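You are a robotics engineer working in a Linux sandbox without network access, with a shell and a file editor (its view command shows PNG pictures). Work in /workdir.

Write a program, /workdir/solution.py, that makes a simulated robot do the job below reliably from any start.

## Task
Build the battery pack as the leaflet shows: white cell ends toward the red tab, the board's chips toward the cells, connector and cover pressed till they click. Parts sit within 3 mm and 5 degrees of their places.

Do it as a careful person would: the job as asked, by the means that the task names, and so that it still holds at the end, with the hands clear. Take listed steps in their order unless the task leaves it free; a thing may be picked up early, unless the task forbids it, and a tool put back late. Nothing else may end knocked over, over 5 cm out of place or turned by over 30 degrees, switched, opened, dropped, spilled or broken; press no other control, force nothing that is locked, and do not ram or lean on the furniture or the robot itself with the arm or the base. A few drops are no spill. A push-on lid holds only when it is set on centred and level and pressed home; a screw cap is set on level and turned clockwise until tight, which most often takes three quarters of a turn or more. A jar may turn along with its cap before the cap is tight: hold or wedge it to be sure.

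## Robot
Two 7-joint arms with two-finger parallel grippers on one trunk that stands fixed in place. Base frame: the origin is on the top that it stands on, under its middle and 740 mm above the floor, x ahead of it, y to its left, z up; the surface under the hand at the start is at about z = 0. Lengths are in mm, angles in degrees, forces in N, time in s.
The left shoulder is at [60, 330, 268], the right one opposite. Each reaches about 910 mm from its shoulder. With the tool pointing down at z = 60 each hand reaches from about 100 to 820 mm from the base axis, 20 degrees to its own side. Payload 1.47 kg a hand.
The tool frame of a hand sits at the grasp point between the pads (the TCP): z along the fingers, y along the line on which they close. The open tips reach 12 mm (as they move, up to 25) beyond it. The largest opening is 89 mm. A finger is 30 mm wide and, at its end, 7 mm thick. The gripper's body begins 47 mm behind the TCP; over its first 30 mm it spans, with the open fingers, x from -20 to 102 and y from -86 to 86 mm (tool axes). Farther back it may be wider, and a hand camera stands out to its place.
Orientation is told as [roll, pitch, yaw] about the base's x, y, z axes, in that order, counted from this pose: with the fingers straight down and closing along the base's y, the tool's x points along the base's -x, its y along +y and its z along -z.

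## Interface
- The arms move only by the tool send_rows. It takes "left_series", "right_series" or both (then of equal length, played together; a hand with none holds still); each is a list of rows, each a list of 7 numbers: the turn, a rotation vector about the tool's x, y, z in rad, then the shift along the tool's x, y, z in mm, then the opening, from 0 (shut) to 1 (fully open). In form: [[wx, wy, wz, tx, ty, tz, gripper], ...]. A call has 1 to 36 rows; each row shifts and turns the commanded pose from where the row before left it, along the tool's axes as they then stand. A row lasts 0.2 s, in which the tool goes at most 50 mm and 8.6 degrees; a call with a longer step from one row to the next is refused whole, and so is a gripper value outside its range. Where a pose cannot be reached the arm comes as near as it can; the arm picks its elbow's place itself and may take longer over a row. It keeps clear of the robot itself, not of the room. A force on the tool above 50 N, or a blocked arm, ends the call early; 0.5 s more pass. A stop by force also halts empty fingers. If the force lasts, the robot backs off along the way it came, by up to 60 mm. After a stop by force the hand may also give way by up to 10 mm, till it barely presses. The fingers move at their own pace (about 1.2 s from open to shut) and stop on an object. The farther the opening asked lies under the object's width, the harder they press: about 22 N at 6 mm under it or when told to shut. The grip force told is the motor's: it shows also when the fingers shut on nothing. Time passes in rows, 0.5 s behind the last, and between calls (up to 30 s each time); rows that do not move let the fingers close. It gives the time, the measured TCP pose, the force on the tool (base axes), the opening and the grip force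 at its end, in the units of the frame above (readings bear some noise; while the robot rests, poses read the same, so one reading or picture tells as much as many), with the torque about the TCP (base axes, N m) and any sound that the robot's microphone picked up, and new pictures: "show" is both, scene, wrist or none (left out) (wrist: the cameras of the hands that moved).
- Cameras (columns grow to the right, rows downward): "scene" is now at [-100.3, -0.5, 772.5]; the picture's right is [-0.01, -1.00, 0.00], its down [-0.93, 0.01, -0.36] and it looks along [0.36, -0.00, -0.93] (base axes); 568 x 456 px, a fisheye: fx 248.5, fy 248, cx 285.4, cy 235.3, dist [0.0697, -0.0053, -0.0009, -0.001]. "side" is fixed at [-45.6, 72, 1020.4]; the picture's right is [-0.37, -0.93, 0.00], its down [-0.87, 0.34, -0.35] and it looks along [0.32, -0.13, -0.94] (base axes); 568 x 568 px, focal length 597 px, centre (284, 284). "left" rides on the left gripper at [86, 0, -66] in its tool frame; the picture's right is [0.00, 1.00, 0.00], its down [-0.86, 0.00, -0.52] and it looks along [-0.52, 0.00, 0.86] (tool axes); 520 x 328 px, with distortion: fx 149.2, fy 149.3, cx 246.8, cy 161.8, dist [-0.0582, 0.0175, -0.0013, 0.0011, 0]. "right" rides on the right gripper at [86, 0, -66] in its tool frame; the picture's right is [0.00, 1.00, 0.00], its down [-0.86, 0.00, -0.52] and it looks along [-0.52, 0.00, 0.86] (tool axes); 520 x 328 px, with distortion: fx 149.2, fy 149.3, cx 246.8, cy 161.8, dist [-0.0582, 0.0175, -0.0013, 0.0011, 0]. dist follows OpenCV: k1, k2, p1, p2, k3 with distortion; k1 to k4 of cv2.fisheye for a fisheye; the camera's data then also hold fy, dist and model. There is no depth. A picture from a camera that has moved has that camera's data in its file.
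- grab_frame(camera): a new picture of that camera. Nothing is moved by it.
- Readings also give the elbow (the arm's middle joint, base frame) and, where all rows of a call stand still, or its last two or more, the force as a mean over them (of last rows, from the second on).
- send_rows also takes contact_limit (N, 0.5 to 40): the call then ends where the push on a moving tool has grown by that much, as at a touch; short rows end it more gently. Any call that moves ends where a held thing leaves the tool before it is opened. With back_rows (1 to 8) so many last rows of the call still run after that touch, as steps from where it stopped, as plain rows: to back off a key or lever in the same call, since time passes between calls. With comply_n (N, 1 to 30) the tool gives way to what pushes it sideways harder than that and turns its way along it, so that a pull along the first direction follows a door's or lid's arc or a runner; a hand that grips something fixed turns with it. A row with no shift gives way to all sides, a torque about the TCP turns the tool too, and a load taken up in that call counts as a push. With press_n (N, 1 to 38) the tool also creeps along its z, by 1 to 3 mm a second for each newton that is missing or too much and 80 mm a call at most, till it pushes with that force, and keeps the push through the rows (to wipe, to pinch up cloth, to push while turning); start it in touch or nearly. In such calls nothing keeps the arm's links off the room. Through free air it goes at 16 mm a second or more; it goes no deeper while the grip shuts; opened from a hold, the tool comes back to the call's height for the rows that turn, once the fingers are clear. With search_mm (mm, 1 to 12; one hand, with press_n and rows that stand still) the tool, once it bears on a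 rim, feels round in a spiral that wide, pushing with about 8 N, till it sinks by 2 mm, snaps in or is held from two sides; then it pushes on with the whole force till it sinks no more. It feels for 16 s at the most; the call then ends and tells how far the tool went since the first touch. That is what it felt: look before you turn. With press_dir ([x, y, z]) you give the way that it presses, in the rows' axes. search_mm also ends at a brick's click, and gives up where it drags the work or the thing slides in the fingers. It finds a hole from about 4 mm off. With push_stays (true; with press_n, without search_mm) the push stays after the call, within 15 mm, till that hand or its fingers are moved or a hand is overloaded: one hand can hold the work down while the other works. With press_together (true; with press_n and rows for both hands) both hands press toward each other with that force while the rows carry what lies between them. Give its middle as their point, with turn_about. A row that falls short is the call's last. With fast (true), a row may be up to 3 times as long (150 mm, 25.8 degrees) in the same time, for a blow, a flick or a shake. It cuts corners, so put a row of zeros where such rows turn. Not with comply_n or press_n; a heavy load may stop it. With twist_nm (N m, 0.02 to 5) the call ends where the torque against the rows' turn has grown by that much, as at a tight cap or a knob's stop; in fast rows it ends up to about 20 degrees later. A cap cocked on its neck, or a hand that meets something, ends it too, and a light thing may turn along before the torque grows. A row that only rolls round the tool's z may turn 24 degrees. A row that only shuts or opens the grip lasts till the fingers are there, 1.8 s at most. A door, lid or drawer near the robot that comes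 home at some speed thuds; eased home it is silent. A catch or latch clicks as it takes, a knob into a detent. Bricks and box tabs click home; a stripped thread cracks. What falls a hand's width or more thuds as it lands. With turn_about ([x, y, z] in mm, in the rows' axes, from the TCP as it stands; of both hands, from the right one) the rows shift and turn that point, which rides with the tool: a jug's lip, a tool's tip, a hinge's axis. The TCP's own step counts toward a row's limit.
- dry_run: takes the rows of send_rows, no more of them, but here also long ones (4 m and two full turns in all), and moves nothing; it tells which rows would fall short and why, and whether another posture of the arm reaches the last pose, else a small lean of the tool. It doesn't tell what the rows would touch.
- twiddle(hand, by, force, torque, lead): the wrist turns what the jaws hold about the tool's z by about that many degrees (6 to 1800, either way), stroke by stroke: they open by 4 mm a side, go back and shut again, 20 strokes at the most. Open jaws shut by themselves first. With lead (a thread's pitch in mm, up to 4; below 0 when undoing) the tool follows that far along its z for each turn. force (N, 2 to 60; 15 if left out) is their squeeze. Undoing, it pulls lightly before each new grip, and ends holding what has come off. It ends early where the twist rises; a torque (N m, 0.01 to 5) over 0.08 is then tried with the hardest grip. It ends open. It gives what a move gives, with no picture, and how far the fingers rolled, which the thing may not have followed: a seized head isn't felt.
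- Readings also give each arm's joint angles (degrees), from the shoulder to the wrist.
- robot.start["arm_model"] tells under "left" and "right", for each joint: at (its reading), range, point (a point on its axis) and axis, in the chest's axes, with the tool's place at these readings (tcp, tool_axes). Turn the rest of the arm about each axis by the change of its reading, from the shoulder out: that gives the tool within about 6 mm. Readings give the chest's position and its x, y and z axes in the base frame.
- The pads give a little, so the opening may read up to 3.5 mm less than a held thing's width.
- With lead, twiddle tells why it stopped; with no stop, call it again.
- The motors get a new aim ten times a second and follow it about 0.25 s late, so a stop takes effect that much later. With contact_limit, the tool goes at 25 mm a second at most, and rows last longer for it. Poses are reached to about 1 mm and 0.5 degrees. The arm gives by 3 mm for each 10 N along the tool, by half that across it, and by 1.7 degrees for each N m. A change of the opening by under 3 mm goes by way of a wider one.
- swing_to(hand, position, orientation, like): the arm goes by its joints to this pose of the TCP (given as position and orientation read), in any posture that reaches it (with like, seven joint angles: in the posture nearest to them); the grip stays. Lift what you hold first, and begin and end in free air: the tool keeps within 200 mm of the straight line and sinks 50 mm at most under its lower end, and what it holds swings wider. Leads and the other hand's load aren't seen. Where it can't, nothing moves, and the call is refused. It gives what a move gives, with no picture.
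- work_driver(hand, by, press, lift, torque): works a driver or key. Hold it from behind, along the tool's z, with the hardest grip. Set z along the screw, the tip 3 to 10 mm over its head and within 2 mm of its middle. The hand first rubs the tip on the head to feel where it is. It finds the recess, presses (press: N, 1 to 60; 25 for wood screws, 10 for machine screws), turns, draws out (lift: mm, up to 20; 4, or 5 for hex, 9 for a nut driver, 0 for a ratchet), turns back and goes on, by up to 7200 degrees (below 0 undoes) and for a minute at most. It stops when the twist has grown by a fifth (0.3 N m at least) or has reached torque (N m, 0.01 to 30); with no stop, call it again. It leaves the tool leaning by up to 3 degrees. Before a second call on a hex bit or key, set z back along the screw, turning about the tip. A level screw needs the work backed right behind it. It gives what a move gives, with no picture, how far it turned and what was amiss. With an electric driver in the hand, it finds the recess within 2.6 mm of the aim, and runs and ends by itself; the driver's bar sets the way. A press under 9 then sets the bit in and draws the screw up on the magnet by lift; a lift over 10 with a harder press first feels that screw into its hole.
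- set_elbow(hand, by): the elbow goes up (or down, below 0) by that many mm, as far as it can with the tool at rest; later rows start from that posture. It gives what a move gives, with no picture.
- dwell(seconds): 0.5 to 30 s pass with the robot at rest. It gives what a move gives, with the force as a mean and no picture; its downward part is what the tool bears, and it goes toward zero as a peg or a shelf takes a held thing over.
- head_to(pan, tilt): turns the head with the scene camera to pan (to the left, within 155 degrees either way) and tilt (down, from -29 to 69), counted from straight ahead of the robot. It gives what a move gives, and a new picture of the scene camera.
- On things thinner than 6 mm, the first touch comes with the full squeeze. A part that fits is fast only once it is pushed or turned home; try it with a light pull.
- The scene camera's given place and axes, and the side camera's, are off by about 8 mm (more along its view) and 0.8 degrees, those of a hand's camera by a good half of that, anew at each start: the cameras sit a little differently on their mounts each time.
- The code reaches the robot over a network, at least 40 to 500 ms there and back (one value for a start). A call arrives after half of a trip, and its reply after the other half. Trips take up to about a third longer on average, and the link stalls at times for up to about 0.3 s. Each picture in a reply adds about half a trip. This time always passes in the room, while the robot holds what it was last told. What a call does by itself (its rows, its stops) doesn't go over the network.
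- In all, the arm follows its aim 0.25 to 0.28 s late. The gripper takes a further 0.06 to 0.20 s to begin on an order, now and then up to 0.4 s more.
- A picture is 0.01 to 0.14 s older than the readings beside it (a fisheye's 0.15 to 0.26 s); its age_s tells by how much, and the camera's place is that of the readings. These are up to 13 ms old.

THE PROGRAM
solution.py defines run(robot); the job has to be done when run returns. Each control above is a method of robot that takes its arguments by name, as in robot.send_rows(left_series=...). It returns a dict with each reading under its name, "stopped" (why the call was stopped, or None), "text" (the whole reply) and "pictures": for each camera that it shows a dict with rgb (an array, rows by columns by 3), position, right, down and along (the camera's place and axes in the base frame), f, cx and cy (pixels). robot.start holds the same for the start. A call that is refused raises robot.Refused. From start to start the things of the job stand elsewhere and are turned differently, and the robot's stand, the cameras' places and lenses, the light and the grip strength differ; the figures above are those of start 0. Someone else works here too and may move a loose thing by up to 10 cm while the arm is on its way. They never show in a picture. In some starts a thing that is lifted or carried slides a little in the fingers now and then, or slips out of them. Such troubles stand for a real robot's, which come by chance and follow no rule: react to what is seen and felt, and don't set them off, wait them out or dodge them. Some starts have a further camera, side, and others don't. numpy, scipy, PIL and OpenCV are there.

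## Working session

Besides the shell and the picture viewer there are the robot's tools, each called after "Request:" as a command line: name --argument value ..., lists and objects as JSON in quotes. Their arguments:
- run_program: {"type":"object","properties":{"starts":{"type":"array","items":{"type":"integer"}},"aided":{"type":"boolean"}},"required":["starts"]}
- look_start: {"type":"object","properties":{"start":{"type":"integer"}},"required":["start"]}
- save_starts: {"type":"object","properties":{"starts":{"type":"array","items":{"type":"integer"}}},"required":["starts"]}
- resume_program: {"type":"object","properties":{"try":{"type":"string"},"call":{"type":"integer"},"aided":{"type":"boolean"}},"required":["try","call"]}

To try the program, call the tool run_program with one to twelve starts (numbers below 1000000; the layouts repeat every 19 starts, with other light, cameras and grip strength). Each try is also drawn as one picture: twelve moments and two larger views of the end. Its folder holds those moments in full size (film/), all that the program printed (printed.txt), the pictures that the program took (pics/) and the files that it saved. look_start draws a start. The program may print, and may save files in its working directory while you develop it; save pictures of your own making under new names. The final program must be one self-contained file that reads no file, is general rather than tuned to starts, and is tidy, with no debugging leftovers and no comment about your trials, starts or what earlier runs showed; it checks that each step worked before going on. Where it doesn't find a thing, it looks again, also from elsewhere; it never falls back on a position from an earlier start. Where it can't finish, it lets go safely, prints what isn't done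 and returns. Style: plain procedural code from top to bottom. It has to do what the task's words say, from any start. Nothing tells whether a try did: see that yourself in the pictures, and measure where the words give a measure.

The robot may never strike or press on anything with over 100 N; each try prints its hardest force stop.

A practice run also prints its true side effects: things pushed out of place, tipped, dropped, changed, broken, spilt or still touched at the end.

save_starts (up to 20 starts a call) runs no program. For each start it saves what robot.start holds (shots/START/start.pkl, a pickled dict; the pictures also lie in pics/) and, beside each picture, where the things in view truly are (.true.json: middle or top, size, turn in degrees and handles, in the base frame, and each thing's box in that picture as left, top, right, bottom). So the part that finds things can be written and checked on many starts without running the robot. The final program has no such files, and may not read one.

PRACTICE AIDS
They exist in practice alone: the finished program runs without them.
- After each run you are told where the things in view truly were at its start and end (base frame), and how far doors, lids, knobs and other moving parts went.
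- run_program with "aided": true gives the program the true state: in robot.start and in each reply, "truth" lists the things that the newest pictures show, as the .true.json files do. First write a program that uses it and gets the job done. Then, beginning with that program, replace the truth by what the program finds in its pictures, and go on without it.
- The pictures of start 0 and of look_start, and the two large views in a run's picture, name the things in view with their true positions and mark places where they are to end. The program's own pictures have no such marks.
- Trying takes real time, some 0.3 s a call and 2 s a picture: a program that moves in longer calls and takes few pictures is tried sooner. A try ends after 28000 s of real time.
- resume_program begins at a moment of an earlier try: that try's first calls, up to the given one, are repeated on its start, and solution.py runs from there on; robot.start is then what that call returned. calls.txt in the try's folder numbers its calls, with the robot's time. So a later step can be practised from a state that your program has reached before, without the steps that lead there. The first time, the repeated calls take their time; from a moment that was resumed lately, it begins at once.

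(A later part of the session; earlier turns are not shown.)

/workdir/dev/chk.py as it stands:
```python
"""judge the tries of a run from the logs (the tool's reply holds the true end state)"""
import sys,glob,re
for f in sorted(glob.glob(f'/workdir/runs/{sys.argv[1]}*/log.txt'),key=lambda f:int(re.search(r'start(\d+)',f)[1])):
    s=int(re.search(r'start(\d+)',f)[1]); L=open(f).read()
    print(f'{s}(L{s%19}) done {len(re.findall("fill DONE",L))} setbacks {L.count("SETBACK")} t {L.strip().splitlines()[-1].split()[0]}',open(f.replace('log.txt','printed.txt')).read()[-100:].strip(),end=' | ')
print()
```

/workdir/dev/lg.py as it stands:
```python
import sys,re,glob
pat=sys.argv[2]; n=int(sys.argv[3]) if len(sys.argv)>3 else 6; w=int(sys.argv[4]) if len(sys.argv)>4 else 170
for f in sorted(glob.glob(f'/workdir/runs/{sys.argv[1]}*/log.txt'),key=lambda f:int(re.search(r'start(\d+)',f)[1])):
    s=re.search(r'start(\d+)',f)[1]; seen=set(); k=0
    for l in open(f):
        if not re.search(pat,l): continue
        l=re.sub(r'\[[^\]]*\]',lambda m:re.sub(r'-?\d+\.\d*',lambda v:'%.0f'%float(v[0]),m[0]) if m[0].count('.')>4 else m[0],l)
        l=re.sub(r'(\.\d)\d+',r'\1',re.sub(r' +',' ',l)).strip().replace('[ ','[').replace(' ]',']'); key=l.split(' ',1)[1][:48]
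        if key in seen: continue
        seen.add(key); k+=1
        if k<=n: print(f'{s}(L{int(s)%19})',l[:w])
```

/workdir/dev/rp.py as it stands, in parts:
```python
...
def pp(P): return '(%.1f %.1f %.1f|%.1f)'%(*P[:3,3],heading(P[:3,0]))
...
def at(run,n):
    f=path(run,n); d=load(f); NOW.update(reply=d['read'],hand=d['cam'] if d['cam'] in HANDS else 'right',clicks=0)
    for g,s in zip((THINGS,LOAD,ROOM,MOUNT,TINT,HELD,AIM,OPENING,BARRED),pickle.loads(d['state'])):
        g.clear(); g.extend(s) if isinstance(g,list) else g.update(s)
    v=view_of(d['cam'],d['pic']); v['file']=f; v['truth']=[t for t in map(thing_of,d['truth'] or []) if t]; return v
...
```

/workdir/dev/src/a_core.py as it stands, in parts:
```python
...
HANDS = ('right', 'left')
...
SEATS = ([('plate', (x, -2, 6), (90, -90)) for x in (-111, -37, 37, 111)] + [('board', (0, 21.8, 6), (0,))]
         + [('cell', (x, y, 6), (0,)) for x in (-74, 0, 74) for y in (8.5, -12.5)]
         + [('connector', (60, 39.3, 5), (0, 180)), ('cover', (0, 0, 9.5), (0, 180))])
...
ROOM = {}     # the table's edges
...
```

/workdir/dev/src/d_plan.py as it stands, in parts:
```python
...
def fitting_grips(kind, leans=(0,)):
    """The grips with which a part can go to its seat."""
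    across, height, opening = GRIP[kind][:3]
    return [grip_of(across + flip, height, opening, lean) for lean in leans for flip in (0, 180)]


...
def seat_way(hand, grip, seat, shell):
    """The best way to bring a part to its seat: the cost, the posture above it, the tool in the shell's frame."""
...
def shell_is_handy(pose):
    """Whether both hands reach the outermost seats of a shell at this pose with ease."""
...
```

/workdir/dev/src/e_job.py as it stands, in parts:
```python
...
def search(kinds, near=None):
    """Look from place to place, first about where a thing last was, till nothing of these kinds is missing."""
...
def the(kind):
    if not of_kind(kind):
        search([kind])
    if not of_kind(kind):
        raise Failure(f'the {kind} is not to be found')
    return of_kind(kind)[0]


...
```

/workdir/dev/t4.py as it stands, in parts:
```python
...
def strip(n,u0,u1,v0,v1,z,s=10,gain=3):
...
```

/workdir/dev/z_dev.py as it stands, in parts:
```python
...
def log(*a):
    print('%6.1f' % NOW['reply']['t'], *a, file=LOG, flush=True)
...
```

```bash
cd /workdir/dev; python3 chk.py 017; python3 lg.py 017 "SETBACK|FAILURE|LOST" 9 110 | sed 's/SETBACK //'
```

```text
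76(L0) done 0 setbacks 21 t 254.1 t built in: plate, plate, plate, plate, board, cell, cell, cell, cell, cell, cell, connector, cover | 77(L1) done 12 setbacks 43 t 886.9  | 81(L5) done 11 setbacks 23 t 784.8 Stopped: the right arm finds no way. Not built in: connector, cover | 83(L7) done 2 setbacks 19 t 353.5 ine 584, in matches
    patches, rim = LOOKS[kind]
                   ~~~~~^^^^^^
KeyError: 'plate' | 87(L11) done 0 setbacks 20 t 532.4 t built in: plate, plate, plate, plate, board, cell, cell, cell, cell, cell, cell, connector, cover | 88(L12) done 3 setbacks 3 t 356.2 ine 584, in matches
    patches, rim = LOOKS[kind]
                   ~~~~~^^^^^^
KeyError: 'plate' | 89(L13) done 12 setbacks 29 t 1185.6  | 90(L14) done 8 setbacks 83 t 1902.4  | 91(L15) done 11 setbacks 25 t 651.1  | 93(L17) done 12 setbacks 22 t 829.7  | 94(L18) done 13 setbacks 6 t 857.3  | 103(L8) done 13 setbacks 3 t 697.1  | 
76(L0) 34.6 the right arm finds no way #6
76(L0) 40.5 the right camera got too few pictures of the shell #7
76(L0) 254.1 FAILURE the right camera got too few pictures of the shell
77(L1) 251.9 the holder was not where it was last seen #38
77(L1) 310.0 FAILURE the holder was not where it was last seen
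77(L1) 488.4 the fingers did not get down to the cell #81
77(L1) 637.1 the connector was not where it was last seen #98
77(L1) 654.6 the right arm finds no way #99
77(L1) 685.3 the right arm finds no way #100
77(L1) 748.7 the right arm finds no way #101
77(L1) 788.7 the connector is not in the hand #102
81(L5) 628.7 the right arm finds no way #70
81(L5) 715.1 the connector was not where it was last seen #77
81(L5) 723.0 the left arm finds no way #77
81(L5) 730.4 the right arm finds no way #77
81(L5) 784.8 the right arm finds no way #78
81(L5) 784.8 FAILURE the right arm finds no way
83(L7) 300.6 the right arm finds no way #35
87(L11) 87.9 the shell was not where it was last seen #13
87(L11) 532.4 FAILURE the shell was not where it was last seen
88(L12) 329.8 the left arm finds no way #39
89(L13) 504.9 the cell lies otherwise than it seemed #64
89(L13) 520.5 the right arm finds no way #64
89(L13) 616.8 the left arm finds no way #72
89(L13) 643.4 the cell was not where it was last seen #74
89(L13) 1078.8 FAILURE the cell was not where it was last seen
90(L14) 211.9 the plate is not in the hand #33
90(L14) 220.7 the plate is not in the hand #34
90(L14) 223.5 LOSTPART plate (245.3 -264.6 12.5|-31.5)
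90(L14) 230.6 FAILURE lost part
90(L14) 423.7 the cell did not drop into its bay #53
90(L14) 446.2 the cell is not in the hand #56
90(L14) 462.0 the cell lies otherwise than it seemed #58
90(L14) 473.8 the cell is not in the hand #59
90(L14) 498.2 the cell is not in the hand #61
91(L15) 149.1 the left arm was stopped on its way: stopped (left hand): the held thing left the tool; the comm
91(L15) 149.1 the plate is not in the hand #30
91(L15) 149.1 LOSTPART plate (278.5 71.8 56.1|6.1)
91(L15) 151.4 FAILURE lost part
91(L15) 242.6 the plate is not in the hand #38
91(L15) 252.7 the plate is not in the hand #39
91(L15) 397.2 the cell was not where it was last seen #56
91(L15) 499.2 the left arm finds no way #71
91(L15) 574.1 FAILURE the left arm finds no way
93(L17) 283.7 the plate does not go into its seat #37
93(L17) 328.6 the fingers did not get down to the plate #41
93(L17) 640.0 the connector was not where it was last seen #78
93(L17) 785.8 FAILURE the connector was not where it was last seen
94(L18) 386.2 the cell is not in the hand #44
94(L18) 491.8 the left arm was stopped on its way: stopped (left hand): the held thing left the tool; the comm
94(L18) 491.8 the cell is not in the hand #57
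94(L18) 609.9 the shell was not where it was last seen #72
103(L8) 456.9 the cell was not where it was last seen #60
103(L8) 474.3 the left arm was stopped on its way: stopped (left hand): the held thing left the tool; the comm
103(L8) 474.3 the cell is not in the hand #62
```

```bash
cd /workdir/dev; export OMP_NUM_THREADS=1; f(){ grep -v "swing off" ../runs/017_start$1/log.txt | sed -n "$2p" | cut -c1-${3:-130} | sed 's/  */ /g'; }; f 76 3,16; echo; f 87 3,16; python3 - <<'E'
from rp import *
for s,n in ((76,5),(87,5)):
    at(f'017_start{s}',n+1); S=the('shell'); print(pp(S['pose']),shell_is_handy(S['pose']),{k:int(x) for k,x in ROOM.items()})
    for seat,hand in itertools.product((SEATS[0], SEATS[3], SEATS[-2]), HANDS):
        f=seat_way(hand, fitting_grips(seat[0])[0]['pose'], seat, S['pose']); print(seat[0],hand,f and round(f[0],1),end=' | ')
    print()
E
```

```text
 8.0 fit #4 leaflet (528.6 -78.9 0.0|-0.4) d (4.6 17.1 0.0|-0.4) [62] 51
 8.0 fit #4 shell (146.4 -158.6 6.0|6.6) d (-1.4 1.6 0.0|-1.4) [97] 69
 8.0 fit #4 cover (476.3 -104.9 9.5|91.1) d (3.3 3.6 0.0|-0.9) [63] 95
 8.0 fit #4 holder (377.4 -398.0 2.0|-96.4) d (-1.3 -6.8 0.0|-0.4) [81] 154
 8.0 fit #4 rack (376.1 156.7 2.0|90.8) d (0.7 -0.1 0.0|-1.2) [100] 189
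 25.4 fit #5 shell (139.8 -156.7 6.0|5.5) d (-0.2 -0.2 0.0|1.5) [94] 69
 25.4 search {} sh(140,-157)
 30.4 REFUSED swing_to it found no way there; nothing moved [ 3.4 -83. 68.9 172.9 68.2 85.6 4.6] [ 56. -36.1 19.9 174.6 
 32.9 REFUSED swing_to it found no way there; nothing moved [ 3.4 -83. 68.9 172.9 68.2 85.6 4.6] [ 66.4 -15. -0.4 125. 
 33.8 REFUSED swing_to it found no way there; nothing moved [ 3.4 -83. 68.9 172.9 68.2 85.6 4.6] [ 66.4 -15.1 -0.4 125.1 
 34.6 REFUSED swing_to it found no way there; nothing moved [ 3.4 -83. 68.9 172.9 68.2 85.6 4.6] [ 66.4 -15.1 -0.4 125.1 
 34.6 SETBACK the right arm finds no way #6
 34.6 no travel right [ 66.4 -15.1 -0.4 125.1 -0.1 69.9 73.8] [ 3.4 -83. 68.9 172.9 68.2 85.6 4.6] [261.9 74.3 212.
 40.5 SETBACK the right camera got too few pictures of the shell #7

 8.4 fit #4 leaflet (533.2 -108.8 0.0|-0.1) d (1.2 -0.8 0.0|-0.1) [86] 51
 8.4 fit #4 shell (169.4 149.7 6.0|-69.2) d (6.4 -0.7 0.0|2.8) [90] 54
 8.4 fit #4 cover (474.5 -89.4 9.5|87.0) d (2.5 1.6 0.0|-1.0) [74] 47
 8.4 fit #4 holder (392.9 -369.1 2.0|-90.3) d (1.2 -3.0 0.0|1.7) [62] 78
 8.4 fit #4 rack (378.1 165.9 2.0|89.7) d (-2.1 1.8 0.0|1.7) [99] 186
 25.1 fit #5 shell (156.6 129.1 6.0|-68.7) d (-1.1 1.0 0.0|-0.7) [91] 45
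 25.1 search {} sh(157,129)
 32.3 fit #6 cover (467.9 -113.7 9.5|87.6) d (4.3 2.2 0.0|-0.4) [98] 83
 32.3 fit #6 rack (348.1 130.7 2.0|-0.4) d (-1.9 0.7 0.0|-0.4) [100] 93
 32.3 fit #6 cell (239.6 -155.9 9.0|-118.0) d (-7.1 0.1 0.0|2.0) [97] 19
 32.3 fit #6 cell (377.7 -187.7 9.0|-98.6) d (-6.2 -0.9 0.0|-2.6) [97] 19
 32.3 fit #6 cell (288.9 -13.5 9.0|-90.0) d (-0.6 -1.0 0.0|-6.0) [100] 24
 32.3 fit #6 connector (533.0 -328.8 8.0|-81.5) d (-0.5 1.5 0.0|-21.5) [50] 3
 41.9 fit #7 holder (385.2 -391.5 2.0|-89.9) d (-0.4 -0.8 0.0|2.1) [99] 154
(139.8 -156.7 6.0|5.5) True {'back': -56, 'front': 732, 'right': -716, 'left': 508}
plate right 8.3 | plate left 8.9 | plate right 1.1 | plate left 0.0 | connector right 1.3 | connector left 0.0 | 
(156.6 129.1 6.0|-68.7) False {'back': -40, 'front': 724, 'right': -668, 'left': 508}
plate right None | plate left None | plate right 0.0 | plate left 0.1 | connector right 0.0 | connector left 0.5 | 
```

```bash
cd /workdir/dev; cat > lg2.py <<'E'
import sys,re,glob
f=glob.glob(f'/workdir/runs/{sys.argv[1]}*/log.txt')[0]; a,b=float(sys.argv[2]),float(sys.argv[3]); skip=sys.argv[4] if len(sys.argv)>4 else 'swing off'; last=None
for l in open(f):
    if not a<=float(l.split()[0])<=b or re.search(skip,l): continue
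    l=re.sub(r'\[[^\]]*\]',lambda m:re.sub(r'-?\d+\.\d*',lambda v:'%.0f'%float(v[0]),m[0]) if m[0].count('.')>4 else m[0],l)
    l=re.sub(r'(\.\d)\d+',r'\1',re.sub(r' +',' ',l)).strip().replace('[ ','[').replace(' ]',']').replace('swing_to it found no way there; nothing moved ','')
    k=l.split(' ',1)[1]
    if k!=last: print(l[:150])
    last=k
E
python3 lg2.py 017_start83 270 312 "swing off|fit"; echo; python3 lg2.py 017_start88 300 335 "swing off|fit"; echo;  python3 lg2.py 017_start91 478 512 "swing off|fit"; echo; python3 lg2.py 017_start81 600 735 "swing off|fit"
```

```text
272.2 pick plate right cost 9.7 grip 0.0 (242.3 -407.6 13.0|14.0) [-122 -60 72 162 -116 -67 -117]
289.3 lower z 36.6 of 36.0 False
296.9 REFUSED [2 -38 34 136 -63 -20 -100] [-58 -52 68 105 -126 -76 -82]
300.6 REFUSED [38 -9 13 154 -26 13 -104] [-10 -30 40 130 -76 -31 -93]
300.6 REFUSED [61 -32 -0 165 0 46 -119] [-10 -30 40 130 -76 -31 -93]
300.6 SETBACK the right arm finds no way #35
300.6 no travel right [-10 -30 40 130 -76 -31 -93] [61 -24 0 168 0 36 -119] [170 137 200 162 68 34]
300.6 REFUSED [61 -24 0 168 0 36 61] [-10 -30 40 130 -76 -31 -93]
300.6 REFUSED [61 -32 -0 165 -0 46 61] [-10 -30 40 130 -76 -31 -93]
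300.6 REFUSED [62 -13 -12 153 -4 43 44] [-10 -30 40 130 -76 -31 -93]
300.6 REFUSED [45 -16 -0 144 3 41 37] [-10 -30 40 130 -76 -31 -93]
300.6 SETBACK the right arm finds no way #35
300.6 no travel right [-10 -30 40 130 -76 -31 -93] [61 -24 0 168 0 36 61] [170 137 200 138 68 34]
300.6 REFUSED [51 -25 12 168 8 36 55] [-10 -30 40 130 -76 -31 -93]
300.6 REFUSED [30 -35 5 174 -9 36 26] [-10 -30 40 130 -76 -31 -93]
300.6 REFUSED [53 -9 22 146 2 20 24] [-10 -30 40 130 -76 -31 -93]
300.6 REFUSED [20 -30 29 139 -24 13 -32] [-10 -30 40 130 -76 -31 -93]
300.6 SETBACK the right arm finds no way #35
300.6 no travel right [-10 -30 40 130 -76 -31 -93] [51 -25 12 168 8 36 55] [170 137 200 138 68 34]
300.6 set_down (260.0 60.0 32.0|-127.2)
300.6 REFUSED [4 16 59 134 -22 40 -154] [-10 -30 40 130 -76 -31 -93]
300.6 REFUSED [-4 8 67 133 -11 45 -162] [-10 -30 40 130 -76 -31 -93]
300.6 REFUSED [26 2 44 142 -29 22 -131] [-10 -30 40 130 -76 -31 -93]
300.6 REFUSED [-4 8 67 133 -11 45 -162] [-10 -30 40 130 -76 -31 -93]
300.6 SETBACK the right arm finds no way #35
300.6 no travel right [-10 -30 40 130 -76 -31 -93] [4 16 59 134 -22 40 -154] [170 137 200 115 124 43]
300.6 REFUSED [72 -25 -12 168 -8 36 -113] [-10 -30 40 130 -76 -31 -93]
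300.6 REFUSED [71 -32 -11 165 -8 47 -113] [-10 -30 40 130 -76 -31 -93]
300.6 SETBACK the right arm finds no way #35
300.6 no travel right [-10 -30 40 130 -76 -31 -93] [72 -25 -12 168 -8 36 -113] [170 137 200 153 68 34]
300.6 REFUSED [72 -25 -12 168 -8 36 67] [-10 -30 40 130 -76 -31 -93]
300.6 REFUSED [60 -23 8 163 -23 36 31] [-10 -30 40 130 -76 -31 -93]
300.6 REFUSED [52 1 21 125 -22 57 29] [-10 -30 40 130 -76 -31 -93]
300.6 REFUSED [70 -26 -26 147 -21 44 26] [-10 -30 40 130 -76 -31 -93]
300.6 SETBACK the right arm finds no way #35
300.6 no travel right [-10 -30 40 130 -76 -31 -93] [72 -25 -12 168 -8 36 67] [170 137 200 138 68 34]
300.6 REFUSED [51 -25 12 168 8 36 -125] [-10 -30 40 130 -76 -31 -93]
300.6 REFUSED [44 -20 16 160 -8 20 -111] [-10 -30 40 130 -76 -31 -93]
300.6 REFUSED [52 -32 11 165 8 47 -125] [-10 -30 40 130 -76 -31 -93]
300.6 SETBACK the right arm finds no way #35
300.6 no travel right [-10 -30 40 130 -76 -31 -93] [51 -25 12 168 8 36 -125] [170 137 200 169 68 34]
300.6 set_down (260.0 60.0 32.0|-127.2)
300.6 REFUSED [-6 24 70 133 -33 43 -146] [-10 -30 40 130 -76 -31 -93]
300.6 REFUSED [-16 20 81 132 -27 48 -150] [-10 -30 40 130 -76 -31 -93]
300.6 SETBACK the right arm finds no way #35
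300.6 no travel right [-10 -30 40 130 -76 -31 -93] [-6 24 70 133 -33 43 -146] [170 137 200 115 134 43]
300.6 REFUSED [38 -26 28 168 20 38 47] [-10 -30 40 130 -76 -31 -93]
300.6 REFUSED [16 -22 37 163 -17 42 1] [-10 -30 40 130 -76 -31 -93]
300.6 REFUSED [23 -19 47 143 -12 56 13] [-10 -30 40 130 -76 -31 -93]
300.6 REFUSED [6 -34 21 152 -35 9 -47] [-10 -30 40 130 -76 -31 -93]
300.6 SETBACK the right arm finds no way #35
300.6 no travel right [-10 -30 40 130 -76 -31 -93] [38 -26 28 168 20 38 47] [170 137 200 138 71 34]
300.6 REFUSED [85 -26 -28 168 -20 38 -105] [-10 -30 40 130 -76 -31 -93]
300.6 REFUSED [84 -34 -25 165 -18 49 -105] [-10 -30 40 130 -76 -31 -93]
300.6 REFUSED [28 -27 5 141 -40 1 -105] [-10 -30 40 130 -76 -31 -93]
300.6 SETBACK the right arm finds no way #35
300.6 no travel right [-10 -30 40 130 -76 -31 -93] [85 -26 -28 168 -20 38 -105] [170 137 200 137 71 34]
300.6 REFUSED [85 -26 -28 168 -20 38 75] [-10 -30 40 130 -76 -31 -93]
300.6 REFUSED [98 -20 -41 166 -26 27 70] [-10 -30 40 130 -76 -31 -93]
300.6 REFUSED [53 -31 -2 145 -44 -4 -28] [-10 -30 40 130 -76 -31 -93]
300.6 REFUSED [90 -27 -12 173 -20 28 48] [-10 -30 40 130 -76 -31 -93]
300.6 SETBACK the right arm finds no way #35
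300.6 no travel right [-10 -30 40 130 -76 -31 -93] [85 -26 -28 168 -20 38 75] [170 137 200 137 71 34]
300.6 set_down (260.0 60.0 32.0|-127.2)
300.6 REFUSED [17 12 46 134 -14 38 -160] [-10 -30 40 130 -76 -31 -93]
300.6 REFUSED [-4 8 67 133 -11 45 -162] [-10 -30 40 130 -76 -31 -93]
300.6 REFUSED [12 5 42 121 -23 25 -148] [-10 -30 40 130 -76 -31 -93]
300.6 SETBACK the right arm finds no way #35
300.6 no travel right [-10 -30 40 130 -76 -31 -93] [17 12 46 134 -14 38 -160] [170 137 200 115 118 43]
300.6 REFUSED [38 -26 28 168 20 38 -133] [-10 -30 40 130 -76 -31 -93]
300.6 REFUSED [39 -34 25 165 18 49 -133] [-10 -30 40 130 -76 -31 -93]
300.6 REFUSED [62 -26 18 156 3 45 -142] [-10 -30 40 130 -76 -31 -93]
300.6 SETBACK the right arm finds no way #35
300.6 no travel right [-10 -30 40 130 -76 -31 -93] [38 -26 28 168 20 38 -133] [170 137 200 169 71 34]
300.6 REFUSED [29 -29 38 167 28 40 41] [-10 -30 40 130 -76 -31 -93]
300.6 REFUSED [30 -37 34 164 26 51 41] [-10 -30 40 130 -76 -31 -93]
300.6 REFUSED [3 -43 39 139 -24 21 -45] [-10 -30 40 130 -76 -31 -93]
300.6 REFUSED [30 -37 34 164 26 51 41] [-10 -30 40 130 -76 -31 -93]
300.6 SETBACK the right arm finds no way #35
300.6 no travel right [-10 -30 40 130 -76 -31 -93] [29 -29 38 167 28 40 41] [170 137 200 138 71 34]
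300.6 REFUSED [94 -29 -38 167 -28 40 -99] [-10 -30 40 130 -76 -31 -93]
300.6 REFUSED [70 -27 -36 160 -33 45 -117] [-10 -30 40 130 -76 -31 -93]
300.6 REFUSED [93 -37 -34 164 -26 51 -99] [-10 -30 40 130 -76 -31 -93]
300.6 REFUSED [31 -39 3 149 -54 8 -91] [-10 -30 40 130 -76 -31 -93]
300.6 SETBACK the right arm finds no way #35
300.6 no travel right [-10 -30 40 130 -76 -31 -93] [94 -29 -38 167 -28 40 -99] [170 137 200 124 71 34]
300.6 set_down (260.0 60.0 32.0|-127.2)
300.6 REFUSED [-12 33 76 132 -44 49 -138] [-10 -30 40 130 -76 -31 -93]
300.6 REFUSED [-19 32 86 130 -41 55 -140] [-10 -30 40 130 -76 -31 -93]
300.6 SETBACK the right arm finds no way #35
300.6 no travel right [-10 -30 40 130 -76 -31 -93] [-12 33 76 132 -44 49 -138] [170 137 200 115 139 43]
300.6 REFUSED [29 -29 38 167 28 40 -139] [-10 -30 40 130 -76 -31 -93]
300.6 REFUSED [30 -37 34 164 26 51 -139] [-10 -30 40 130 -76 -31 -93]
300.6 REFUSED [2 -13 61 156 -0 32 -137] [-10 -30 40 130 -76 -31 -93]
300.6 REFUSED [15 -21 39 169 -21 12 -124] [-10 -30 40 130 -76 -31 -93]
300.6 SETBACK the right arm finds no way #35
300.6 no travel right [-10 -30 40 130 -76 -31 -93] [29 -29 38 167 28 40 -139] [170 137 200 169 71 34]
300.6 REFUSED [94 -29 -38 167 -28 40 81] [-10 -30 40 130 -76 -31 -93]
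300.6 REFUSED [91 -55 -27 168 -44 63 53] [-10 -30 40 130 -76 -31 -93]
300.6 REFUSED [41 -30 -11 143 -56 1 -38] [-10 -30 40 130 -76 -31 -93]
300.6 REFUSED [93 -37 -34 164 -26 51 81] [-10 -30 40 130 -76 -31 -93]
300.6 SETBACK the right arm finds no way #35
300.6 no travel right [-10 -30 40 130 -76 -31 -93] [94 -29 -38 167 -28 40 81] [170 137 200 124 71 34]
300.6 REFUSED [20 -33 48 166 36 43 35] [-10 -30 40 130 -76 -31 -93]
300.6 REFUSED [22 -41 43 164 34 54 35] [-10 -30 40 130 -76 -31 -93]
300.6 SETBACK the right arm finds no way #35
300.6 no travel right [-10 -30 40 130 -76 -31 -93] [20 -33 48 166 36 43 35] [170 137 200 138 66 34]
300.6 set_down (260.0 60.0 32.0|-127.2)

302.6 lower z 45.3 of 40.4 True
304.4 press 5 N -> z 45.1 F [-0.5, 0.4, 4.8]
306.0 press_home plate -0.3 True
307.0 fill DONE 3 plate
309.3 pick plate left cost 8.0 grip 0.0 (232.5 -303.6 13.0|-7.2) [75 46 -0 75 0 59 68]
319.6 lower z 35.9 of 36.0 False
329.8 REFUSED [-51 -62 74 160 -114 -69 -45] [7 -11 33 118 -66 -4 6]
329.8 REFUSED [-50 -65 66 157 -121 -76 -43] [7 -11 33 118 -66 -4 6]
329.8 REFUSED [-31 -48 76 157 -93 -47 -27] [7 -11 33 118 -66 -4 6]
329.8 SETBACK the left arm finds no way #39
329.8 no travel left [7 -11 33 118 -66 -4 6] [-51 -62 74 160 -114 -69 -45] [168 77 209 245 39 34]
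329.8 REFUSED [-51 -62 74 160 -114 -69 135] [7 -11 33 118 -66 -4 6]
329.8 REFUSED [-32 -67 60 168 -108 -65 107] [7 -11 33 118 -66 -4 6]
329.8 REFUSED [-46 -66 70 157 -108 -80 119] [7 -11 33 118 -66 -4 6]
329.8 REFUSED [-37 -44 64 156 -116 -63 110] [7 -11 33 118 -66 -4 6]
329.8 SETBACK the left arm finds no way #39
329.8 no travel left [7 -11 33 118 -66 -4 6] [-51 -62 74 160 -114 -69 135] [168 77 209 212 61 34]
329.8 REFUSED [-47 -49 73 158 -122 -58 -37] [7 -11 33 118 -66 -4 6]
329.8 REFUSED [-43 -52 65 155 -128 -65 -33] [7 -11 33 118 -66 -4 6]
329.8 SETBACK the left arm finds no way #39
329.8 no travel left [7 -11 33 118 -66 -4 6] [-47 -49 73 158 -122 -58 -37] [168 77 209 245 39 34]
329.8 set_down (460.0 -220.0 32.0|-123.3)

483.6 lower z 42.7 of 42.3 False
487.8 fill DONE 9 cell
489.9 pick cell left cost 13.0 grip 5.6 (152.4 376.3 9.0|45.0) [-82 -59 56 172 43 81 -27]
495.1 REFUSED [-82 -59 56 172 43 81 -27] [-0 -25 0 95 0 110 -120]
497.0 REFUSED [-82 -59 56 172 43 81 -27] [-39 -46 12 141 23 82 -75]
498.0 REFUSED [-82 -59 56 172 43 81 -27] [-38 -44 11 134 21 87 -74]
499.2 REFUSED [-82 -59 56 172 43 81 -27] [-42 -41 18 140 11 83 -74]
499.2 SETBACK the left arm finds no way #71
499.2 no travel left [-42 -41 18 140 11 83 -74] [-82 -59 56 172 43 81 -27] [306 157 205 366 36 33]
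499.2 pick cell left cost 12.0 grip 5.6 (152.4 376.3 9.0|45.0) [-82 -59 56 172 43 81 -27]
499.2 REFUSED [-82 -59 56 172 43 81 -27] [-42 -41 18 140 11 83 -74]
501.2 REFUSED [-82 -59 56 172 43 81 -27] [-44 -41 18 133 11 89 -74]
501.2 REFUSED [-81 -61 50 174 41 76 -30] [-44 -41 18 133 11 89 -74]
502.4 REFUSED [-82 -59 56 172 43 81 -27] [-46 -40 18 126 11 95 -74]
502.4 SETBACK the left arm finds no way #71
502.4 no travel left [-46 -40 18 126 11 95 -74] [-82 -59 56 172 43 81 -27] [306 182 205 366 36 33]
502.4 pick cell left cost 12.0 grip 5.6 (152.4 376.3 9.0|45.0) [-82 -59 56 172 43 81 -27]
502.4 REFUSED [-82 -59 56 172 43 81 -27] [-46 -40 18 126 11 95 -74]
505.4 REFUSED [-82 -59 56 172 43 81 -27] [-79 -61 45 169 33 87 -24]
507.3 SETBACK the left arm finds no way #71
507.3 no travel left [-79 -61 45 169 33 87 -24] [-82 -59 56 172 43 81 -27] [382 39 89 366 36 33]
507.3 pick cell left cost 12.0 grip 5.6 (152.4 376.3 9.0|45.0) [-82 -59 56 172 43 81 -27]
507.3 REFUSED [-82 -59 56 172 43 81 -27] [-79 -61 45 169 33 87 -24]
511.2 SETBACK the left arm finds no way #71
511.2 no travel left [-79 -61 45 169 33 87 -24] [-82 -59 56 172 43 81 -27] [382 39 89 366 36 33]
511.2 pick cell left cost 12.0 grip 5.6 (152.4 376.3 9.0|45.0) [-82 -59 56 172 43 81 -27]
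511.2 REFUSED [-82 -59 56 172 43 81 -27] [-79 -61 45 169 33 87 -24]

617.1 lower z 42.2 of 42.3 False
622.7 fill DONE 10 cell
625.9 pick cell right cost 7.2 grip 5.0 (14.3 159.5 9.0|80.7) [141 31 -38 111 -10 57 -59]
628.7 SETBACK the right arm finds no way #70
628.7 no travel right [51 1 1 144 -0 35 -125] [141 31 -38 111 -10 57 -59] [119 148 41 232 16 40]
628.7 pick cell right cost 7.2 grip 5.0 (14.3 159.5 9.0|80.7) [141 31 -38 111 -10 57 121]
628.7 SETBACK the right arm finds no way #70
628.7 no travel right [51 1 1 144 -0 35 -125] [141 31 -38 111 -10 57 121] [119 148 41 232 16 40]
628.7 pick cell right cost 7.2 grip 2.5 (14.3 159.5 9.0|80.7) [22 43 71 124 -38 44 -56]
671.1 lower z 26.8 of 26.4 False
690.7 lower z 42.6 of 42.3 False
696.2 fill DONE 11 cell
700.8 pick connector right cost 0.0 grip 0.0 (176.3 10.5 8.0|102.3) [71 -5 0 151 0 34 -31]
715.1 search {} co(17,-119)
715.1 SETBACK the connector was not where it was last seen #77
715.1 pick connector left cost 8.2 grip 0.0 (17.2 -118.8 8.0|35.3) [52 58 72 100 120 -70 -3]
723.0 REFUSED [52 58 72 100 120 -70 -3] [50 19 32 123 68 -30 36]
723.0 REFUSED [52 56 75 97 123 -74 -5] [50 19 32 123 68 -30 36]
723.0 SETBACK the left arm finds no way #77
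723.0 no travel left [50 19 32 123 68 -30 36] [52 58 72 100 120 -70 -3] [152 65 180 295 23 38]
723.0 pick connector right cost 9.0 grip 0.0 (17.2 -118.8 8.0|35.3) [23 63 105 159 113 -70 -34]
730.4 SETBACK the right arm finds no way #77
730.4 no travel right [1 -25 -0 95 -0 110 -31] [23 63 105 159 113 -70 -34] [161 260 213 227 19 38]
730.4 pick connector right cost 9.2 grip 0.0 (17.2 -118.8 8.0|35.3) [48 -74 67 172 65 78 20]
```

```bash
cd /workdir/dev; ls; wc -l src/*.py z_dev.py; cat mk.sh; cat src/a_core.py
```

```text
ba0.py
cam.py
chk.py
ed.py
ev1.py
ev2.py
ev3.py
ex1.py
ex2.py
ex3.py
ex4.py
ex5.py
ex6.py
ex7.py
ex8.py
ex9.py
fe.py
fe2.py
layouts.py
lg.py
lg2.py
lib0.py
lib1.py
looks.py
m2.py
mk.sh
mock.py
mont.py
off.py
pa.py
pb.py
pc.py
rp.py
src
t1.py
t2.py
t3.py
t4.py
t5.py
tk.py
tr.py
v1.py
v2.py
v3.py
v4.py
v5.py
z_aided.py
z_dev.py
  308 src/a_core.py
  162 src/b_move.py
  320 src/c_see.py
  137 src/d_plan.py
  441 src/e_job.py
   73 z_dev.py
 1441 total
#!/bin/bash
cd /workdir/dev; cat "$@" > ../solution.py; python3 -m pyflakes ../solution.py 2>/dev/null | grep -v redefinition | head
"""Build the battery pack: four contact plates, the board, six cells, the connector, the cover.

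Lengths are in mm and angles in degrees. A pose is a 4 x 4 matrix in the base frame.
"""
import contextlib
import itertools
import math

import cv2
import numpy as np
from scipy.ndimage import gaussian_filter1d, map_coordinates
from scipy.optimize import least_squares
from scipy.sparse.csgraph import dijkstra
from scipy.spatial import ConvexHull
from scipy.spatial.transform import Rotation

# ---------------------------------------------------------------- what is known beforehand

HANDS = ('right', 'left')
OTHER = {'left': 'right', 'right': 'left'}
SIDE = {'left': 1, 'right': -1}

# A thing's frame lies in its middle, with x along its length and z up; the leaflet's lies in its foot.
SIZE = {'leaflet': (193, 420, 0), 'shell': (234.4, 51.4, 12), 'cover': (240, 56, 19), 'holder': (170, 115, 4),
        'rack': (180, 140, 4), 'plate': (40, 3, 18), 'board': (110, 2, 18), 'cell': (65, 18, 18),
        'connector': (36, 10, 16)}
FIXTURES = ('leaflet', 'shell', 'cover', 'holder', 'rack')
LOOSE = ('shell', 'cover', 'holder', 'rack', 'cell', 'connector')

# How things look from above: patches (colours, weight, x, y, length, breadth), and the colours and weight of a rim.
LOOKS = {
    'leaflet': ([('pale dark green red', 1, 60, 0, 120, 420), ('pale', 0.5, 6, 0, 12, 420),
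                 ('table dark green', 0.7, -8, 0, 16, 420), ('table', 0.4, 30, 235, 60, 40),
                 ('table', 0.4, 30, -235, 60, 40)], ('table', 0)),
    'shell': ([('dark green navy', 1, 0, 0, 234, 51), ('red', 0.25, 126, 0, 14, 28),
               ('dark pale', 0.15, 60, 36, 41, 21)], ('table', 0.5)),
    'cover': ([('dark', 0.4, 90, 0, 60, 56), ('dark', 0.4, -90, 0, 60, 56), ('pale', 0.4, 0, 0, 100, 32),
               ('pale dark', 0.1, 0, 0, 240, 56)], ('table', 0.4)),
    'holder': ([('pale', 1, 0, 0, 170, 115), ('navy dark table', 0.25, 0, 40, 110, 8)], ('table', 0.7)),
    'rack': ([('pale green', 1, 0, 0, 180, 140)], ('table', 0.7)),
    'cell': ([('green', 1, -6, 0, 53, 15), ('pale', 0.25, 26.5, 0, 12, 15)], ('table pale dark', 0.3)),
    'connector': ([('pale dark', 1, 0, 0, 36, 10)], ('table', 1))}

# How a part is held: the jaws' angle to its y axis, the TCP's height over its middle, the opening before and after.
GRIP = {'plate': (0, 23, 16, 8), 'board': (0, 23, 16, 8), 'cell': (90, 18, 78, 72), 'connector': (0, 25, 26, 14),
        'cover': (0, 18.5, 72, 70), 'shell': (0, 18.5, 76, 64)}

# The leaflet's steps: the part, its middle in the shell's frame (x toward the red tab) and the ways it may point.
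SEATS = ([('plate', (x, -2, 6), (90, -90)) for x in (-111, -37, 37, 111)] + [('board', (0, 21.8, 6), (0,))]
         + [('cell', (x, y, 6), (0,)) for x in (-74, 0, 74) for y in (8.5, -12.5)]
         + [('connector', (60, 39.3, 5), (0, 180)), ('cover', (0, 0, 9.5), (0, 180))])

# The holder's slots, likewise.
SLOTS = [('plate', (x, -25, 11), 90) for x in (-60, -20, 20, 60)] + [('board', (0, 40, 11), 0)]

# The right arm; the left one is its mirror image. Spheres are (link, x, y, z, radius).
SHOULDER = np.array([60., -330., 268.])
UPPER_ARM, FOREARM, WRIST_OFFSET, TOOL_LENGTH = (52.5, 0, 293), (-77.5, 0, 342.5), 76, 247
JOINT_RANGE = np.array([[-165, -105, -165, 30, -165, -85, -162], [165, 108, 165, 175, 165, 168, 162]])
ARM_SPHERES = np.array(
    [(0, 0, y, 0, 55) for y in (-40, 40)] + [(0, 0, 0, z, 62) for z in (90, 180, 260)]
    + [(1, 0, y, 0, 58) for y in (-65, 0, 65)] + [(1, -70, y, 50, 52) for y in (-65, 0, 65)]
    + [(1, -77, 0, z, 48) for z in (130, 200, 270)] + [(2, 0, y, 0, 48) for y in (-42, 0, 42)]
    + [(3, 0, 0, z, 45) for z in (-255, -200, -150)], float)
MIRROR = np.diag([1., -1., 1., 1.])
DOWN = np.diag([-1., 1., -1., 1.])
PARKED = np.array([0., -25, 0, 95, 0, 110, 0])
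HOVER = 78
RANDOM = np.random.default_rng(1)

# ---------------------------------------------------------------- what is found out on the way

NOW = {}      # the robot, its last reply, the working hand, the clicks heard
AIM = {}      # for each hand, the pose last asked for
OPENING = {}  # for each hand, the opening last asked for
HELD = {}     # for each hand that holds something, the thing and its pose in the tool frame
BARRED = []   # hands with postures that did not work
MOUNT = {}    # for each camera, its pose on what carries it
TINT = {}     # for each camera, the colour in which it sees the table
ROOM = {}     # the table's edges
THINGS = []   # what lies on the table, each with its kind and pose
LOAD = {}     # for the holder and the shell, the parts in it: (kind, middle, yaw)


# ---------------------------------------------------------------- poses

def shift(x=0., y=0., z=0.):
    pose = np.eye(4)
    pose[:3, 3] = x, y, z
    return pose


def turn(axis, degrees):
    """The turn about the x, y or z axis; an array of angles gives an array of poses."""
    angle = np.radians(degrees)
    i, j = {'x': (1, 2), 'y': (2, 0), 'z': (0, 1)}[axis]
    pose = np.zeros(np.shape(angle) + (4, 4)) + np.eye(4)
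    pose[..., i, i] = pose[..., j, j] = np.cos(angle)
    pose[..., j, i] = np.sin(angle)
    pose[..., i, j] = -np.sin(angle)
    return pose


def twist(vector, offset=(0, 0, 0)):
    """The pose made of a rotation vector in degrees and an offset."""
    pose = shift(*offset)
    pose[:3, :3] = Rotation.from_rotvec(vector, degrees=True).as_matrix()
    return pose


def level(x, y, z, yaw):
    return shift(x, y, z) @ turn('z', yaw)


def inverse(pose):
    return np.linalg.inv(pose)


def apply(pose, points):
    return np.asarray(points, float) @ pose[:3, :3].T + pose[:3, 3]


def heading(vector):
    return math.degrees(math.atan2(vector[1], vector[0]))


def wrap(degrees):
    return (degrees + 180) % 360 - 180


def turn_between(first, second):
    """The rotation vector in degrees, about the first pose's axes, that leads to the second."""
    return Rotation.from_matrix(first[:3, :3].T @ second[:3, :3]).as_rotvec(degrees=True)


def apart(first, second):
    return float(np.linalg.norm(first[:3, 3] - second[:3, 3]))


def at_height(pose, z):
    return shift(z=z - pose[2, 3]) @ pose


# ---------------------------------------------------------------- the arms' geometry

def links(hand, postures):
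    """The poses of upper arm, forearm, wrist and tool for an array of postures."""
    q = np.atleast_2d(postures).T
    upper = shift(*SHOULDER) @ turn('z', q[0]) @ turn('y', q[1]) @ turn('z', q[2])
    fore = upper @ shift(*UPPER_ARM) @ turn('y', q[3])
    wrist = fore @ shift(*FOREARM) @ turn('z', q[4]) @ turn('y', q[5])
    tool = wrist @ shift(-WRIST_OFFSET, 0, TOOL_LENGTH) @ turn('z', q[6] + 180)
    frames = np.stack([upper, fore, wrist, tool], 1)
    return MIRROR @ frames @ MIRROR if hand == 'left' else frames


def postures_for(hand, pose, rolls=None):
    """The postures that reach a pose: four for each angle of the last joint, NaN where there is none."""
    pose = shift(*-SHOULDER) @ (MIRROR @ pose @ MIRROR if hand == 'left' else pose)
    flange = pose[:3, 3] - TOOL_LENGTH * pose[:3, 2]
    if rolls is None:
        rolls = wrap(np.arange(0, 360, 6) - heading(pose[:3, :3].T @ (flange * [1, 1, 0])))
    wrist = (pose @ turn('z', -rolls - 180))[:, :3, :3]
    centre = flange + WRIST_OFFSET * wrist[:, :, 0]
    upper, fore = np.linalg.norm(UPPER_ARM), np.linalg.norm(FOREARM)
    bent = math.atan2(UPPER_ARM[0], UPPER_ARM[2]) - math.atan2(FOREARM[0], FOREARM[2])
    found = []
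    with np.errstate(invalid='ignore', divide='ignore'):
        elbow = np.degrees(np.arccos((np.sum(centre ** 2, 1) - upper ** 2 - fore ** 2) / (2 * upper * fore)) + bent)
        unbend = turn('y', -elbow)[:, :3, :3]
        local = unbend @ UPPER_ARM + FOREARM
        hinge = wrist[:, :, 1]
        radial = centre - hinge * np.sum(centre * hinge, 1)[:, None]
        length = np.linalg.norm(radial, axis=1)[:, None]
        cosine = local[:, 2:] / length
        for bend, lean in itertools.product((1, -1), (1, -1)):
            along = (cosine * radial + bend * np.sqrt(1 - cosine ** 2) * np.cross(hinge, radial)) / length
            across = (centre - local[:, 2:] * along) / local[:, :1]
            forearm = np.stack([across, np.cross(along, across), along], 2)
            a, b = forearm @ unbend, forearm.transpose(0, 2, 1) @ wrist
            q = np.degrees([np.arctan2(lean * a[:, 1, 2], lean * a[:, 0, 2]), lean * np.arccos(a[:, 2, 2]),
                            np.arctan2(lean * a[:, 2, 1], -lean * a[:, 2, 0]), np.radians(elbow),
                            np.arctan2(-b[:, 0, 1], b[:, 1, 1]), np.arctan2(-b[:, 2, 0], b[:, 2, 2]),
                            np.radians(rolls)])
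            found.append(q.T)
    return np.vstack(found)


def in_range(postures):
    return np.all((postures >= JOINT_RANGE[0]) & (postures <= JOINT_RANGE[1]), -1)


def tip_reach(opening):
    """How far the fingertips lie beyond the TCP."""
    return float(np.interp(opening, (0, 13, 27, 44, 67, 89), (24.4, 25.1, 25.2, 23.6, 19.7, 12.3)))


def hand_spheres(opening):
    """The fingers, the gripper's body and the camera as spheres (x, y, z, radius) in the tool frame."""
    tip, half = tip_reach(opening), opening / 2
    spheres = [(x, side * (half + y), tip - z, 1.5) for side in (1, -1) for x in (-13.5, -7, 0, 7, 13.5)
               for y, z in ((1.5, 1.5), (5.5, 1.5), (6, 10), (11, 22))]
    spheres += [(x, side * (half + 12), tip - 42, 10) for side in (1, -1) for x in (-7, 7)]
    spheres += [(0, side * (half / 1.5 + 36), -62, 20) for side in (1, -1)]
    spheres += [(0, y, -105, 38) for y in (-22, 22)] + [(80, y, -72, 25) for y in (-20, 20)] + [(50, 0, -100, 28)]
    return np.array(spheres, float)


def box_spheres(size):
    """Small spheres along the edges of a box."""
    x, y, z = np.array(size) / 2
    return np.array([(a, b, c, 0.5) for a in np.linspace(-x, x, int(x / 10) + 2) for b in (-y, y) for c in (-z, z)])


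def box_gap(points, pose, size):
    beyond = np.abs((points - pose[:3, 3]) @ pose[:3, :3]) - np.array(size) / 2
    return np.linalg.norm(np.maximum(beyond, 0), axis=-1) + np.minimum(beyond.max(-1), 0)


def of_kind(kind):
    return [thing for thing in THINGS if thing['kind'] == kind]


def boxes_of(thing):
    """The boxes (pose, size) that a thing fills, with what is in it."""
    kind, pose = thing['kind'], thing['pose']
    boxes = [(pose, SIZE[kind])]
    if kind == 'leaflet':
        leaning = pose @ turn('y', 27)
        boxes = [(leaning @ shift(1, 0, 149), (2, 420, 298)), (leaning @ shift(1, 0, 200), (2, 470, 240)),
                 (pose @ shift(100, 0, 0), (186, 416, 1))]
    if kind == 'shell':
        boxes += [(pose @ shift(60, 36.2, -2.2), (41.4, 21, 7.6)), (pose @ shift(125.5, 0, -5), (17, 30, 2))]
    if kind == 'holder':
        boxes += [(pose @ level(x, y, 5, yaw), np.add(SIZE[part], (6, 6, -12))) for part, (x, y, _), yaw in SLOTS]
    return boxes + [(pose @ level(*middle, yaw), SIZE[part]) for part, middle, yaw in LOAD.get(kind, ())]


def table_gap(points, radii, skip=()):
    """The gap between spheres and the table with all that lies on it."""
    gap = points[..., 2].copy()
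    low = points[..., 2] - radii < 70
    near, least = points[low], gap[low]
    for thing in THINGS:
        if thing['kind'] != 'leaflet' and not any(thing is other for other in skip):
            for pose, size in boxes_of(thing):
                least = np.minimum(least, box_gap(near, pose, size))
    gap[low] = least
    return gap - radii


def room_gap(points, radii):
    """The gap between spheres and the walls and the leaflet, which may stand anywhere along the wall till found."""
    found = of_kind('leaflet')
    foot, half = (found[0]['pose'], SIZE['leaflet'][1] / 2) if found else (shift(ROOM['front'] - 225), 1000)
    depth, across, z = np.moveaxis(apply(inverse(foot), points), -1, 0)
    beyond = np.stack([0.454 * z - 0.891 * depth, np.abs(across) - half, z - 270], -1)
    leaflet = np.linalg.norm(np.maximum(beyond, 0), axis=-1) + np.minimum(beyond.max(-1), 0)
    return np.minimum(leaflet, np.minimum(points[..., 1] - ROOM['right'], ROOM['front'] - points[..., 0])) - radii


def body_gap(points, radii):
    """The gap between spheres and the trunk and the arms' columns."""
    x, y, z = np.moveaxis(points, -1, 0)
    gaps = [np.hypot(np.hypot(x - SHOULDER[0], np.abs(y) + SHOULDER[1]), np.maximum(z - SHOULDER[2], 0)) - 72,
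            np.hypot(x, y) - 32, np.hypot(np.maximum(np.hypot(x, y) - 50, 0), np.maximum(z - 15, 0))]
    return np.min(gaps, 0) - radii


def arm_spheres(hand, postures, opening, load=None):
    """The centres and radii of the spheres that stand for an arm, its hand and what it holds."""
    tool = hand_spheres(opening)
    if load is not None:
        edges = box_spheres(SIZE[load[0]['kind']])
        tool = np.vstack([tool, np.c_[apply(load[1], edges[:, :3]), edges[:, 3]]])
    spheres = np.vstack([ARM_SPHERES, np.c_[np.full(len(tool), 3), tool]])
    frames = links(hand, postures)[:, spheres[:, 0].astype(int)]
    return np.einsum('nkij,kj->nki', frames[..., :3, :3], spheres[:, 1:4]) + frames[..., :3, 3], spheres[:, 4]


def posture_of(hand):
    return np.array(NOW['reply'][hand + '_joint angles'], float)


def gaps_of(hand, postures, opening, load=None, other=None, skip=()):
    """For each posture, the least gaps to the room, to the robot itself and to the table's things."""
    points, radii = arm_spheres(hand, postures, opening, load)
    body = body_gap(points[:, 11:], radii[11:]).min(1)
    others, sizes = arm_spheres(OTHER[hand], PARKED if other is None else other, OPENING[OTHER[hand]])
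    distance = np.linalg.norm(points[:, radii > 9, None] - others[0, sizes > 9], axis=-1)
    body = np.minimum(body, (distance - radii[radii > 9, None] - sizes[sizes > 9]).min((1, 2)))
    return np.stack([room_gap(points, radii).min(1), body, table_gap(points, radii, skip).min(1)], 1)


def strain(hand, postures):
    """How awkward postures are: 0 for a plain one; more when swivelled, stretched, near a limit or barred."""
    spare = np.minimum(postures - JOINT_RANGE[0], JOINT_RANGE[1] - postures)
    tight = np.maximum((25, 25, 25, 15, 25, 25, 25) - spare, 0)
    swivel = np.abs(postures[:, 2]) + np.abs(postures[:, 4])
    straight = np.maximum(80 - postures[:, 3], 0) / 12 + np.maximum(25 - np.abs(postures[:, 5]), 0) / 8
    barred = sum(12 * (np.abs(postures - posture).max(1) < 15) for side, posture in BARRED if side == hand)
    return swivel / 25 + np.sum(tight ** 2, 1) / 120 + straight + barred


def nearest_posture(hand, pose, like):
    postures = postures_for(hand, pose, like[6] + np.arange(-24, 25, 2.))
    postures = postures[in_range(postures)]
    return postures[np.argmin(np.linalg.norm(postures - like, axis=1))] if len(postures) else None
```

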